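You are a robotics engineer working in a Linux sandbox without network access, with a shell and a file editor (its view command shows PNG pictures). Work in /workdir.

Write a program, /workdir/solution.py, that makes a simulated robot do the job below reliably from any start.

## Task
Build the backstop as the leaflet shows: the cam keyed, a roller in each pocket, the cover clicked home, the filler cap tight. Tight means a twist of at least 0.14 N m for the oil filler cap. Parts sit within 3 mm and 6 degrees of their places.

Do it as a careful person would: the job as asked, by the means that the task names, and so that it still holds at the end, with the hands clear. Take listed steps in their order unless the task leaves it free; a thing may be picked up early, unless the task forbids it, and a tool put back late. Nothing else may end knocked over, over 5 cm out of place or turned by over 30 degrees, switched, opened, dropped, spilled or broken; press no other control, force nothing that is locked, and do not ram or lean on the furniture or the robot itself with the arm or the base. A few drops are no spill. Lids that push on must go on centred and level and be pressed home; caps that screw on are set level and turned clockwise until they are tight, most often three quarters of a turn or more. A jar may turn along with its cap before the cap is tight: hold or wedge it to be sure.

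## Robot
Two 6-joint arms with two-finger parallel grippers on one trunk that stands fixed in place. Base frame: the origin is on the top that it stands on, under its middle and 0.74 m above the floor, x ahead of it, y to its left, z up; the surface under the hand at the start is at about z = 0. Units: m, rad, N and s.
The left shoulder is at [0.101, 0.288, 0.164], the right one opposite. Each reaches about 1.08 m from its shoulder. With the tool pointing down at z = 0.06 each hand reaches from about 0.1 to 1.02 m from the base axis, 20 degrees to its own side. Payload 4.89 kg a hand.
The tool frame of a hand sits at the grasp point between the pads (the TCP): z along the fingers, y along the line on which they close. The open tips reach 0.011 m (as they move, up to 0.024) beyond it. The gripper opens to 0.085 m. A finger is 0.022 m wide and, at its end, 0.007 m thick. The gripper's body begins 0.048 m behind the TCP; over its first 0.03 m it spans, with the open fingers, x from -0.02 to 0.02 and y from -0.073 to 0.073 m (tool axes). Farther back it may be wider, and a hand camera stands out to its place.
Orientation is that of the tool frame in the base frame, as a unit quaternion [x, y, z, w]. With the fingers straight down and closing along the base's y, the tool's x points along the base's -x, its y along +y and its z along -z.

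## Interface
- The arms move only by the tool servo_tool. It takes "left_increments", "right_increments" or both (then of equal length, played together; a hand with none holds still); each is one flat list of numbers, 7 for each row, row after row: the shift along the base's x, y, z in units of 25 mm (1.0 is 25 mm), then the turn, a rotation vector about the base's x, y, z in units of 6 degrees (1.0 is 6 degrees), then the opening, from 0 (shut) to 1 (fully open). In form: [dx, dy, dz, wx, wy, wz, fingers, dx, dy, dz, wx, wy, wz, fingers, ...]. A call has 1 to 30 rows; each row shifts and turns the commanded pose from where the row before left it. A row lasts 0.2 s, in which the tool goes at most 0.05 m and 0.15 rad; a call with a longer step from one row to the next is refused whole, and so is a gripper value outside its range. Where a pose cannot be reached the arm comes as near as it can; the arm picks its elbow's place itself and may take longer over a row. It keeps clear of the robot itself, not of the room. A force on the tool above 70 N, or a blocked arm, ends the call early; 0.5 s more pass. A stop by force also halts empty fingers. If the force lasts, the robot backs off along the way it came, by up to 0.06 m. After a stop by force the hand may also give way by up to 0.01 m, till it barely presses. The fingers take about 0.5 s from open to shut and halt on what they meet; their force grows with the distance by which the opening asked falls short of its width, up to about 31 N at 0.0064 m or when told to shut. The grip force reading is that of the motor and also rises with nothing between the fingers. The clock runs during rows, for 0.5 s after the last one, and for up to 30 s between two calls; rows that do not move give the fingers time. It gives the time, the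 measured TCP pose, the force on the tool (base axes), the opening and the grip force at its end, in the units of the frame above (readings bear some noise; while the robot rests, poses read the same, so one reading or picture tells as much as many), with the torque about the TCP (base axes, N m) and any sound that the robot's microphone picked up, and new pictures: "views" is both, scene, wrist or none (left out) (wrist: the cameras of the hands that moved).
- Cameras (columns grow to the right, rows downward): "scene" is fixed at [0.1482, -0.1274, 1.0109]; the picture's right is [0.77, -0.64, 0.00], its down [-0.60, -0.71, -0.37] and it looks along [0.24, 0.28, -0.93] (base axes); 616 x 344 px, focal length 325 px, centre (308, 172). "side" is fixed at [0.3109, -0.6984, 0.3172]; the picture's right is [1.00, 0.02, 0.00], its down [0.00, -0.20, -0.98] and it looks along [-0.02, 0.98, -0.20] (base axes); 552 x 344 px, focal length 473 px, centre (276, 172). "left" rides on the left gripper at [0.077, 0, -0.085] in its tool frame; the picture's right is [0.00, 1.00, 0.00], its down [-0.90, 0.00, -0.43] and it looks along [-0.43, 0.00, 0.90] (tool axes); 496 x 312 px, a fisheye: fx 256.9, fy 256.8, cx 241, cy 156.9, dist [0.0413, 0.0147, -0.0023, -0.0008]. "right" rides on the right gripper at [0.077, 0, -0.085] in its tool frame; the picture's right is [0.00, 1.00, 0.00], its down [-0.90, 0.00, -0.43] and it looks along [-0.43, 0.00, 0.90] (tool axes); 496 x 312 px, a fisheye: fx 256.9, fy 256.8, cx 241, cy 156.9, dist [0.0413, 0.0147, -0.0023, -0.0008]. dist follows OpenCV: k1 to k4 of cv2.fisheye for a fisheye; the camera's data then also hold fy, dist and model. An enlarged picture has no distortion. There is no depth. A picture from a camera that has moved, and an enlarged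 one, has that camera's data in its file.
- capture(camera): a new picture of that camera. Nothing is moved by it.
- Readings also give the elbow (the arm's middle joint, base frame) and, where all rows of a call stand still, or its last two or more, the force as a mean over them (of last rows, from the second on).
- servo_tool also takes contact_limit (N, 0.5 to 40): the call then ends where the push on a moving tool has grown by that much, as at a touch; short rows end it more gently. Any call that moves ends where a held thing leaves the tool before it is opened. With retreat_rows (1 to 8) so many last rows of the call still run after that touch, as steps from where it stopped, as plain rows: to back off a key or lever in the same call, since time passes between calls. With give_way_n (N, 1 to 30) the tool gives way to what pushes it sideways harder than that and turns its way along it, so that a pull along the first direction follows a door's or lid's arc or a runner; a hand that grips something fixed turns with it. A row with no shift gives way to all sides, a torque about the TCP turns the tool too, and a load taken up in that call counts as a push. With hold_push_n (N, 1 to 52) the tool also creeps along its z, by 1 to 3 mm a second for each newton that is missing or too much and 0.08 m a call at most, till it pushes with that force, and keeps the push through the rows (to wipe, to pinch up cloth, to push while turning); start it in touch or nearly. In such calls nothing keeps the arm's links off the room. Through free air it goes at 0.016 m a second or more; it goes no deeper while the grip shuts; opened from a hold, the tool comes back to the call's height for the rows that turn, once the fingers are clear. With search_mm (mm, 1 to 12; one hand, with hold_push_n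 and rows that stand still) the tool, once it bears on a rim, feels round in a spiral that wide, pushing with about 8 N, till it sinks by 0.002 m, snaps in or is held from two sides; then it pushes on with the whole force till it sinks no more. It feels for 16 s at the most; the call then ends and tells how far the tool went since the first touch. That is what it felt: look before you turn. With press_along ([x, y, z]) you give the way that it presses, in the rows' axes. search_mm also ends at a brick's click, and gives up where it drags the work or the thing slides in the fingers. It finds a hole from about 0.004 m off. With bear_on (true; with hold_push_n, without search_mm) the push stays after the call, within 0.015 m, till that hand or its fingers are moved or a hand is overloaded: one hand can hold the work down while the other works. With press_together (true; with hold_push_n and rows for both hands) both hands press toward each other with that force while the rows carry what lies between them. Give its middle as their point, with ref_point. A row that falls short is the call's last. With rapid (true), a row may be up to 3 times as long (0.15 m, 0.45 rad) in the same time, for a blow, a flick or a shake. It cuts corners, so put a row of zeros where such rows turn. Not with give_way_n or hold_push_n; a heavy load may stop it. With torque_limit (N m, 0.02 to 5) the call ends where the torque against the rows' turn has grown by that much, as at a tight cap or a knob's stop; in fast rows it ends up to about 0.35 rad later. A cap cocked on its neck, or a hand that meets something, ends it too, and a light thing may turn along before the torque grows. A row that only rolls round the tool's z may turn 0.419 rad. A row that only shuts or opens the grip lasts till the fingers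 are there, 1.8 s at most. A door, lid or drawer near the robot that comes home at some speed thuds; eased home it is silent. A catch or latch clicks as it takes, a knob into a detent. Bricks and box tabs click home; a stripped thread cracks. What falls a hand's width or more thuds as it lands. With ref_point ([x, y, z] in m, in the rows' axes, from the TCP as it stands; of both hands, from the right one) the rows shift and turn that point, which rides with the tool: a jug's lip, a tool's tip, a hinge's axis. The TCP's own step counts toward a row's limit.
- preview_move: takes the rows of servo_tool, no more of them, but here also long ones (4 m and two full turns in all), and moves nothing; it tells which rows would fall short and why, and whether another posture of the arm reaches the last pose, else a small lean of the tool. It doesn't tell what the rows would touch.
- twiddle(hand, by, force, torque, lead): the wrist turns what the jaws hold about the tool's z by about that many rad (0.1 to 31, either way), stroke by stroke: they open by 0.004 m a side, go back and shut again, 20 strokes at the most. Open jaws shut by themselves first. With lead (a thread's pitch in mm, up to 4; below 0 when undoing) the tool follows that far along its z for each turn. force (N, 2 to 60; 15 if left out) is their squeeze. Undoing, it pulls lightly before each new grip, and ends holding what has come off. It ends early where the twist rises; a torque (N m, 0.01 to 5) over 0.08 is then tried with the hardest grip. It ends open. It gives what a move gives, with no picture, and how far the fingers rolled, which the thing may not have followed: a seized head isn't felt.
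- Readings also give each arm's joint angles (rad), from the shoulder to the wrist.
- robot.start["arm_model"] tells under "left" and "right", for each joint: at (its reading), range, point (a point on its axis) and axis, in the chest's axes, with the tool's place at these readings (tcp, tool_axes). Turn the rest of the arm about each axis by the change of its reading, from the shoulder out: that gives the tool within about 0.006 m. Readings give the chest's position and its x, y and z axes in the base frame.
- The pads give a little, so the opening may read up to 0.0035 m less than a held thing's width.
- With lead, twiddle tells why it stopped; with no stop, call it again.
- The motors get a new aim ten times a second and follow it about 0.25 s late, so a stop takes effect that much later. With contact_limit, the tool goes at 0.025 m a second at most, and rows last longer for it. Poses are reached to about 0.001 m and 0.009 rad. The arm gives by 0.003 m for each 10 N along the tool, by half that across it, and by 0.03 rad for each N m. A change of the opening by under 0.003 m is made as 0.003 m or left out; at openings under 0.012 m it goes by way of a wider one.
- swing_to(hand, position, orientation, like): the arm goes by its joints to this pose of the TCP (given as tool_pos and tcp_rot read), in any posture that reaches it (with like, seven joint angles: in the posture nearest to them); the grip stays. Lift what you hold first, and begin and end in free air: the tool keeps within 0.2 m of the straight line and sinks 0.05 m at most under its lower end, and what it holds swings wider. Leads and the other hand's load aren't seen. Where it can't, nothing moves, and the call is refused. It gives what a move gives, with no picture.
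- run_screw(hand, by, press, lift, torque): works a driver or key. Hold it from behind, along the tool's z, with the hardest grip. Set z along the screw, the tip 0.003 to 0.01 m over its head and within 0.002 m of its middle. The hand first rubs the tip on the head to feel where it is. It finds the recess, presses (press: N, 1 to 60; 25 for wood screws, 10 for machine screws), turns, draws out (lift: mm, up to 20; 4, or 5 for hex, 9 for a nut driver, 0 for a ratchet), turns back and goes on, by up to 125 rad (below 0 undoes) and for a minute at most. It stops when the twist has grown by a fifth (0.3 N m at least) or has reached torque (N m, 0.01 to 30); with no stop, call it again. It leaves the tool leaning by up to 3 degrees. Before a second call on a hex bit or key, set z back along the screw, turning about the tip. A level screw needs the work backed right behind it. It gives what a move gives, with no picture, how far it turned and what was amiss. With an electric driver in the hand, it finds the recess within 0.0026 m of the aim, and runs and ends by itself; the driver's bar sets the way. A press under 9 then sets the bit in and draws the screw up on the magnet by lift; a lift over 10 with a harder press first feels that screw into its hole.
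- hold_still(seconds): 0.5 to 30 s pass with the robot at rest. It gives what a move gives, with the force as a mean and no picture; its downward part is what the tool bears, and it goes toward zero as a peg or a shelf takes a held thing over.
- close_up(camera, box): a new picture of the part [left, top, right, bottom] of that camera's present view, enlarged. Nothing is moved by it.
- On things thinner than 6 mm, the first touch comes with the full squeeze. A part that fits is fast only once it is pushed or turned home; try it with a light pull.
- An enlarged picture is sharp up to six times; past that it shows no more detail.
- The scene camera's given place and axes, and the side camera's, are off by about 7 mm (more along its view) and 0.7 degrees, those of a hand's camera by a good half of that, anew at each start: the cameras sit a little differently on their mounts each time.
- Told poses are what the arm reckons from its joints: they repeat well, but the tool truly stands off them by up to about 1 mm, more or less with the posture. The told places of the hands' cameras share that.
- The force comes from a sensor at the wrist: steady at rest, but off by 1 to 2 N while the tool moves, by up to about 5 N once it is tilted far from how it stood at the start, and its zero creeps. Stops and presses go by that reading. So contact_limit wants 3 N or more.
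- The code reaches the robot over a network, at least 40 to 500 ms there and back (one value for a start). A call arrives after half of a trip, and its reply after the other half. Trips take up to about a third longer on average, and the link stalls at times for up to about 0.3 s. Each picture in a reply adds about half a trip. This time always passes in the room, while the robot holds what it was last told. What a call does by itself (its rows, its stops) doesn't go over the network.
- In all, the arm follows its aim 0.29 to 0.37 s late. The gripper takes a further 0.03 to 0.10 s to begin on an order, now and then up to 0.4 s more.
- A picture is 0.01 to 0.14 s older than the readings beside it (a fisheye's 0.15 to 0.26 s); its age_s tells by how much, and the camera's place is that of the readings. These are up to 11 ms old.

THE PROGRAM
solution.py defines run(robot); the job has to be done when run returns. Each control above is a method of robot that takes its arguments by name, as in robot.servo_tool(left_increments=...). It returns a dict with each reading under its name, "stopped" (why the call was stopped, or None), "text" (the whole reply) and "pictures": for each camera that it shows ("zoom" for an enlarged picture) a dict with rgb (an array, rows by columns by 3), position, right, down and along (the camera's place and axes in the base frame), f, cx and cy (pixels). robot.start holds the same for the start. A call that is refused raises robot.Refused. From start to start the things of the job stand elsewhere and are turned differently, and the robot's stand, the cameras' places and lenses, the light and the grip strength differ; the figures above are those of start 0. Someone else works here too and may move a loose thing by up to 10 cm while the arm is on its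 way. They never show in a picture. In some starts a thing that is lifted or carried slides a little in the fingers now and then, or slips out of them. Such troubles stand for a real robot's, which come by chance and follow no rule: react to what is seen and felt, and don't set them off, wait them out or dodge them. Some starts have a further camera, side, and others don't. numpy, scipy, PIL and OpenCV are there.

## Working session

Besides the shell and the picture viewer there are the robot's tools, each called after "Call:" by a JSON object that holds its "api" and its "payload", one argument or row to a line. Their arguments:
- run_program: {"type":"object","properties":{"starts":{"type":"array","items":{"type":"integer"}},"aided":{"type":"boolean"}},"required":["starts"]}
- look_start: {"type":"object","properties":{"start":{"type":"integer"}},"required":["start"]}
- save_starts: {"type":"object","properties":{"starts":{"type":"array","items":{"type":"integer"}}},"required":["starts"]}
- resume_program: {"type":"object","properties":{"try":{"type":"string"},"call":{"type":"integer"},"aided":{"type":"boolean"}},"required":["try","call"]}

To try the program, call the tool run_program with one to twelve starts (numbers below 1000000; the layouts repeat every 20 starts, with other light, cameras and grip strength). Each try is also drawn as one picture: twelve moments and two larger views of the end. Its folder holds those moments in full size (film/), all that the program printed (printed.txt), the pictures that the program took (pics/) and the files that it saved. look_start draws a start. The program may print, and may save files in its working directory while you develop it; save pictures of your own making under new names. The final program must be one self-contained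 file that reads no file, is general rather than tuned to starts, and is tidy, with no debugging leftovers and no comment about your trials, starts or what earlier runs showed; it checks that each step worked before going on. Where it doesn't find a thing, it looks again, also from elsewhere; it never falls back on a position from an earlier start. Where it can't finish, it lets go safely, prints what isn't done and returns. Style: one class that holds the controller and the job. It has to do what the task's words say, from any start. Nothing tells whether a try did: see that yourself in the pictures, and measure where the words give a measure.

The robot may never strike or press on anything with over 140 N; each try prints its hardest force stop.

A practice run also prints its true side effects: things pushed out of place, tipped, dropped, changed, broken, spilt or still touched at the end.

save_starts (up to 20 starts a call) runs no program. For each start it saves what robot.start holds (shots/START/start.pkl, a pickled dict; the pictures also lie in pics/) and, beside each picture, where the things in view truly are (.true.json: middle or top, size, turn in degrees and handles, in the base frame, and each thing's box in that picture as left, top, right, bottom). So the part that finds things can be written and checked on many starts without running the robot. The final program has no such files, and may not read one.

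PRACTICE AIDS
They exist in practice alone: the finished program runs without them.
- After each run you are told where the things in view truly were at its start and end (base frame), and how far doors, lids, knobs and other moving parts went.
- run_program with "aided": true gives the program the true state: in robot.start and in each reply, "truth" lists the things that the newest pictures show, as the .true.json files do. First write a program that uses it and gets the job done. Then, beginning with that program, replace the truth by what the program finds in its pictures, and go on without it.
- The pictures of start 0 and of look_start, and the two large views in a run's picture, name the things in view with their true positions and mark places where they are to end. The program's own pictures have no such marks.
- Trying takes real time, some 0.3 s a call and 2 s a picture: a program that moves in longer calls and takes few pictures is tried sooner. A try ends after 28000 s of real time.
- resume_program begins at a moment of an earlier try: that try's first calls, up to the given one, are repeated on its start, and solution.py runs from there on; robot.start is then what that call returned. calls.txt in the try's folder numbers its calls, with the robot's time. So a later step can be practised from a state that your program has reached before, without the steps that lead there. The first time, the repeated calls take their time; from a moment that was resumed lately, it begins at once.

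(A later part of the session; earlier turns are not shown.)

View /workdir/dev/a.png

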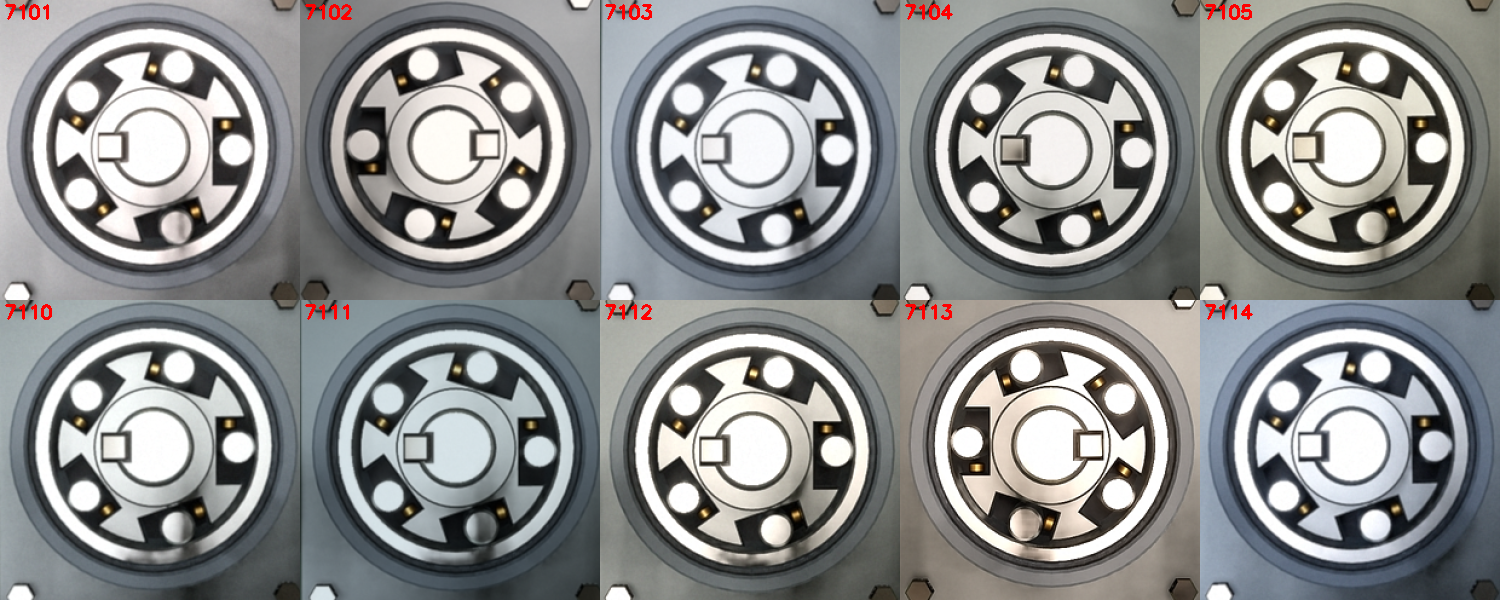

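View /workdir/runs/056_start7105/film.png

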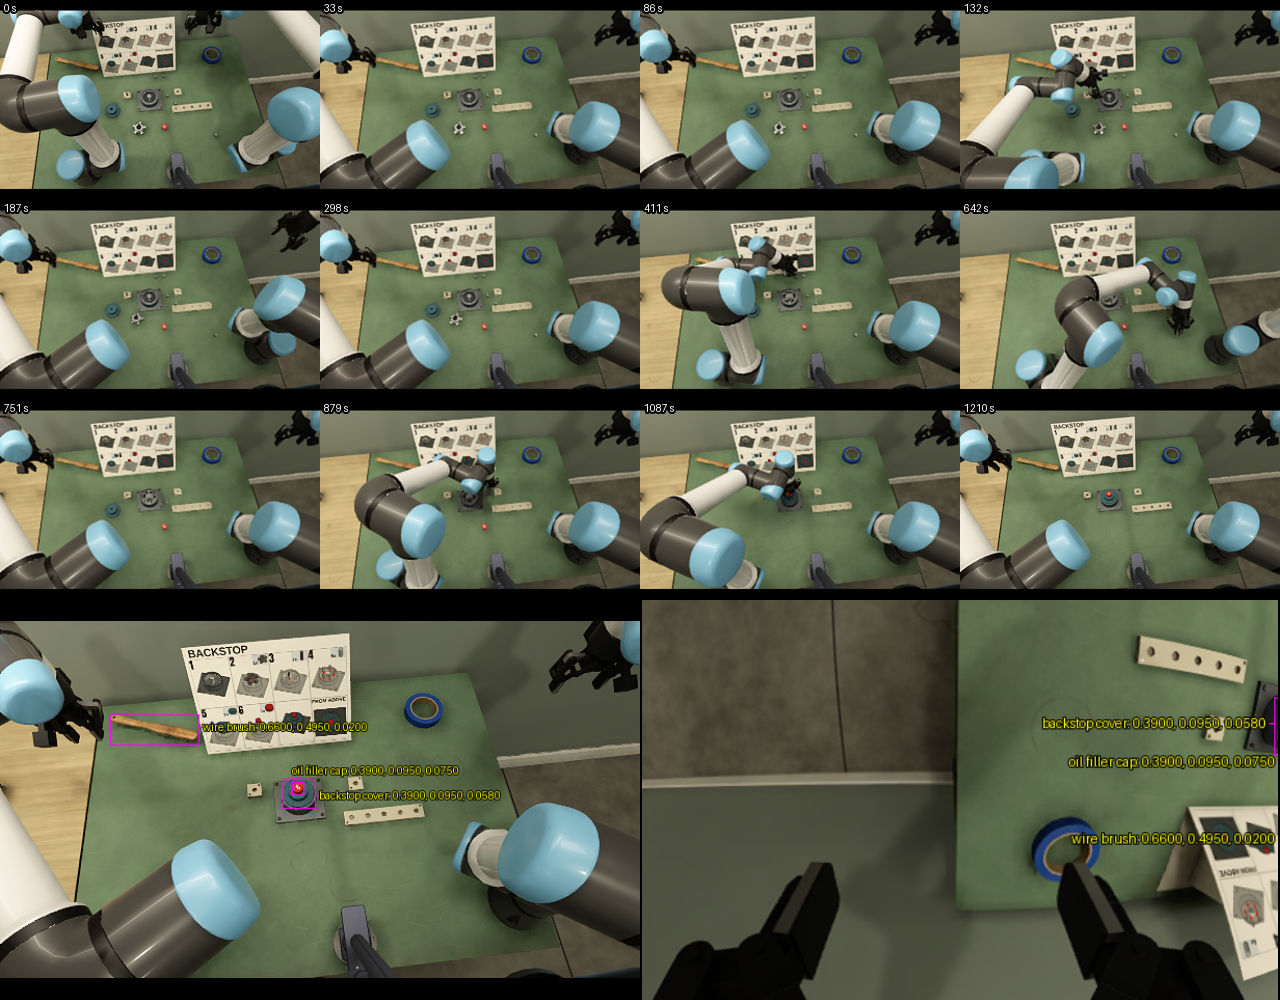

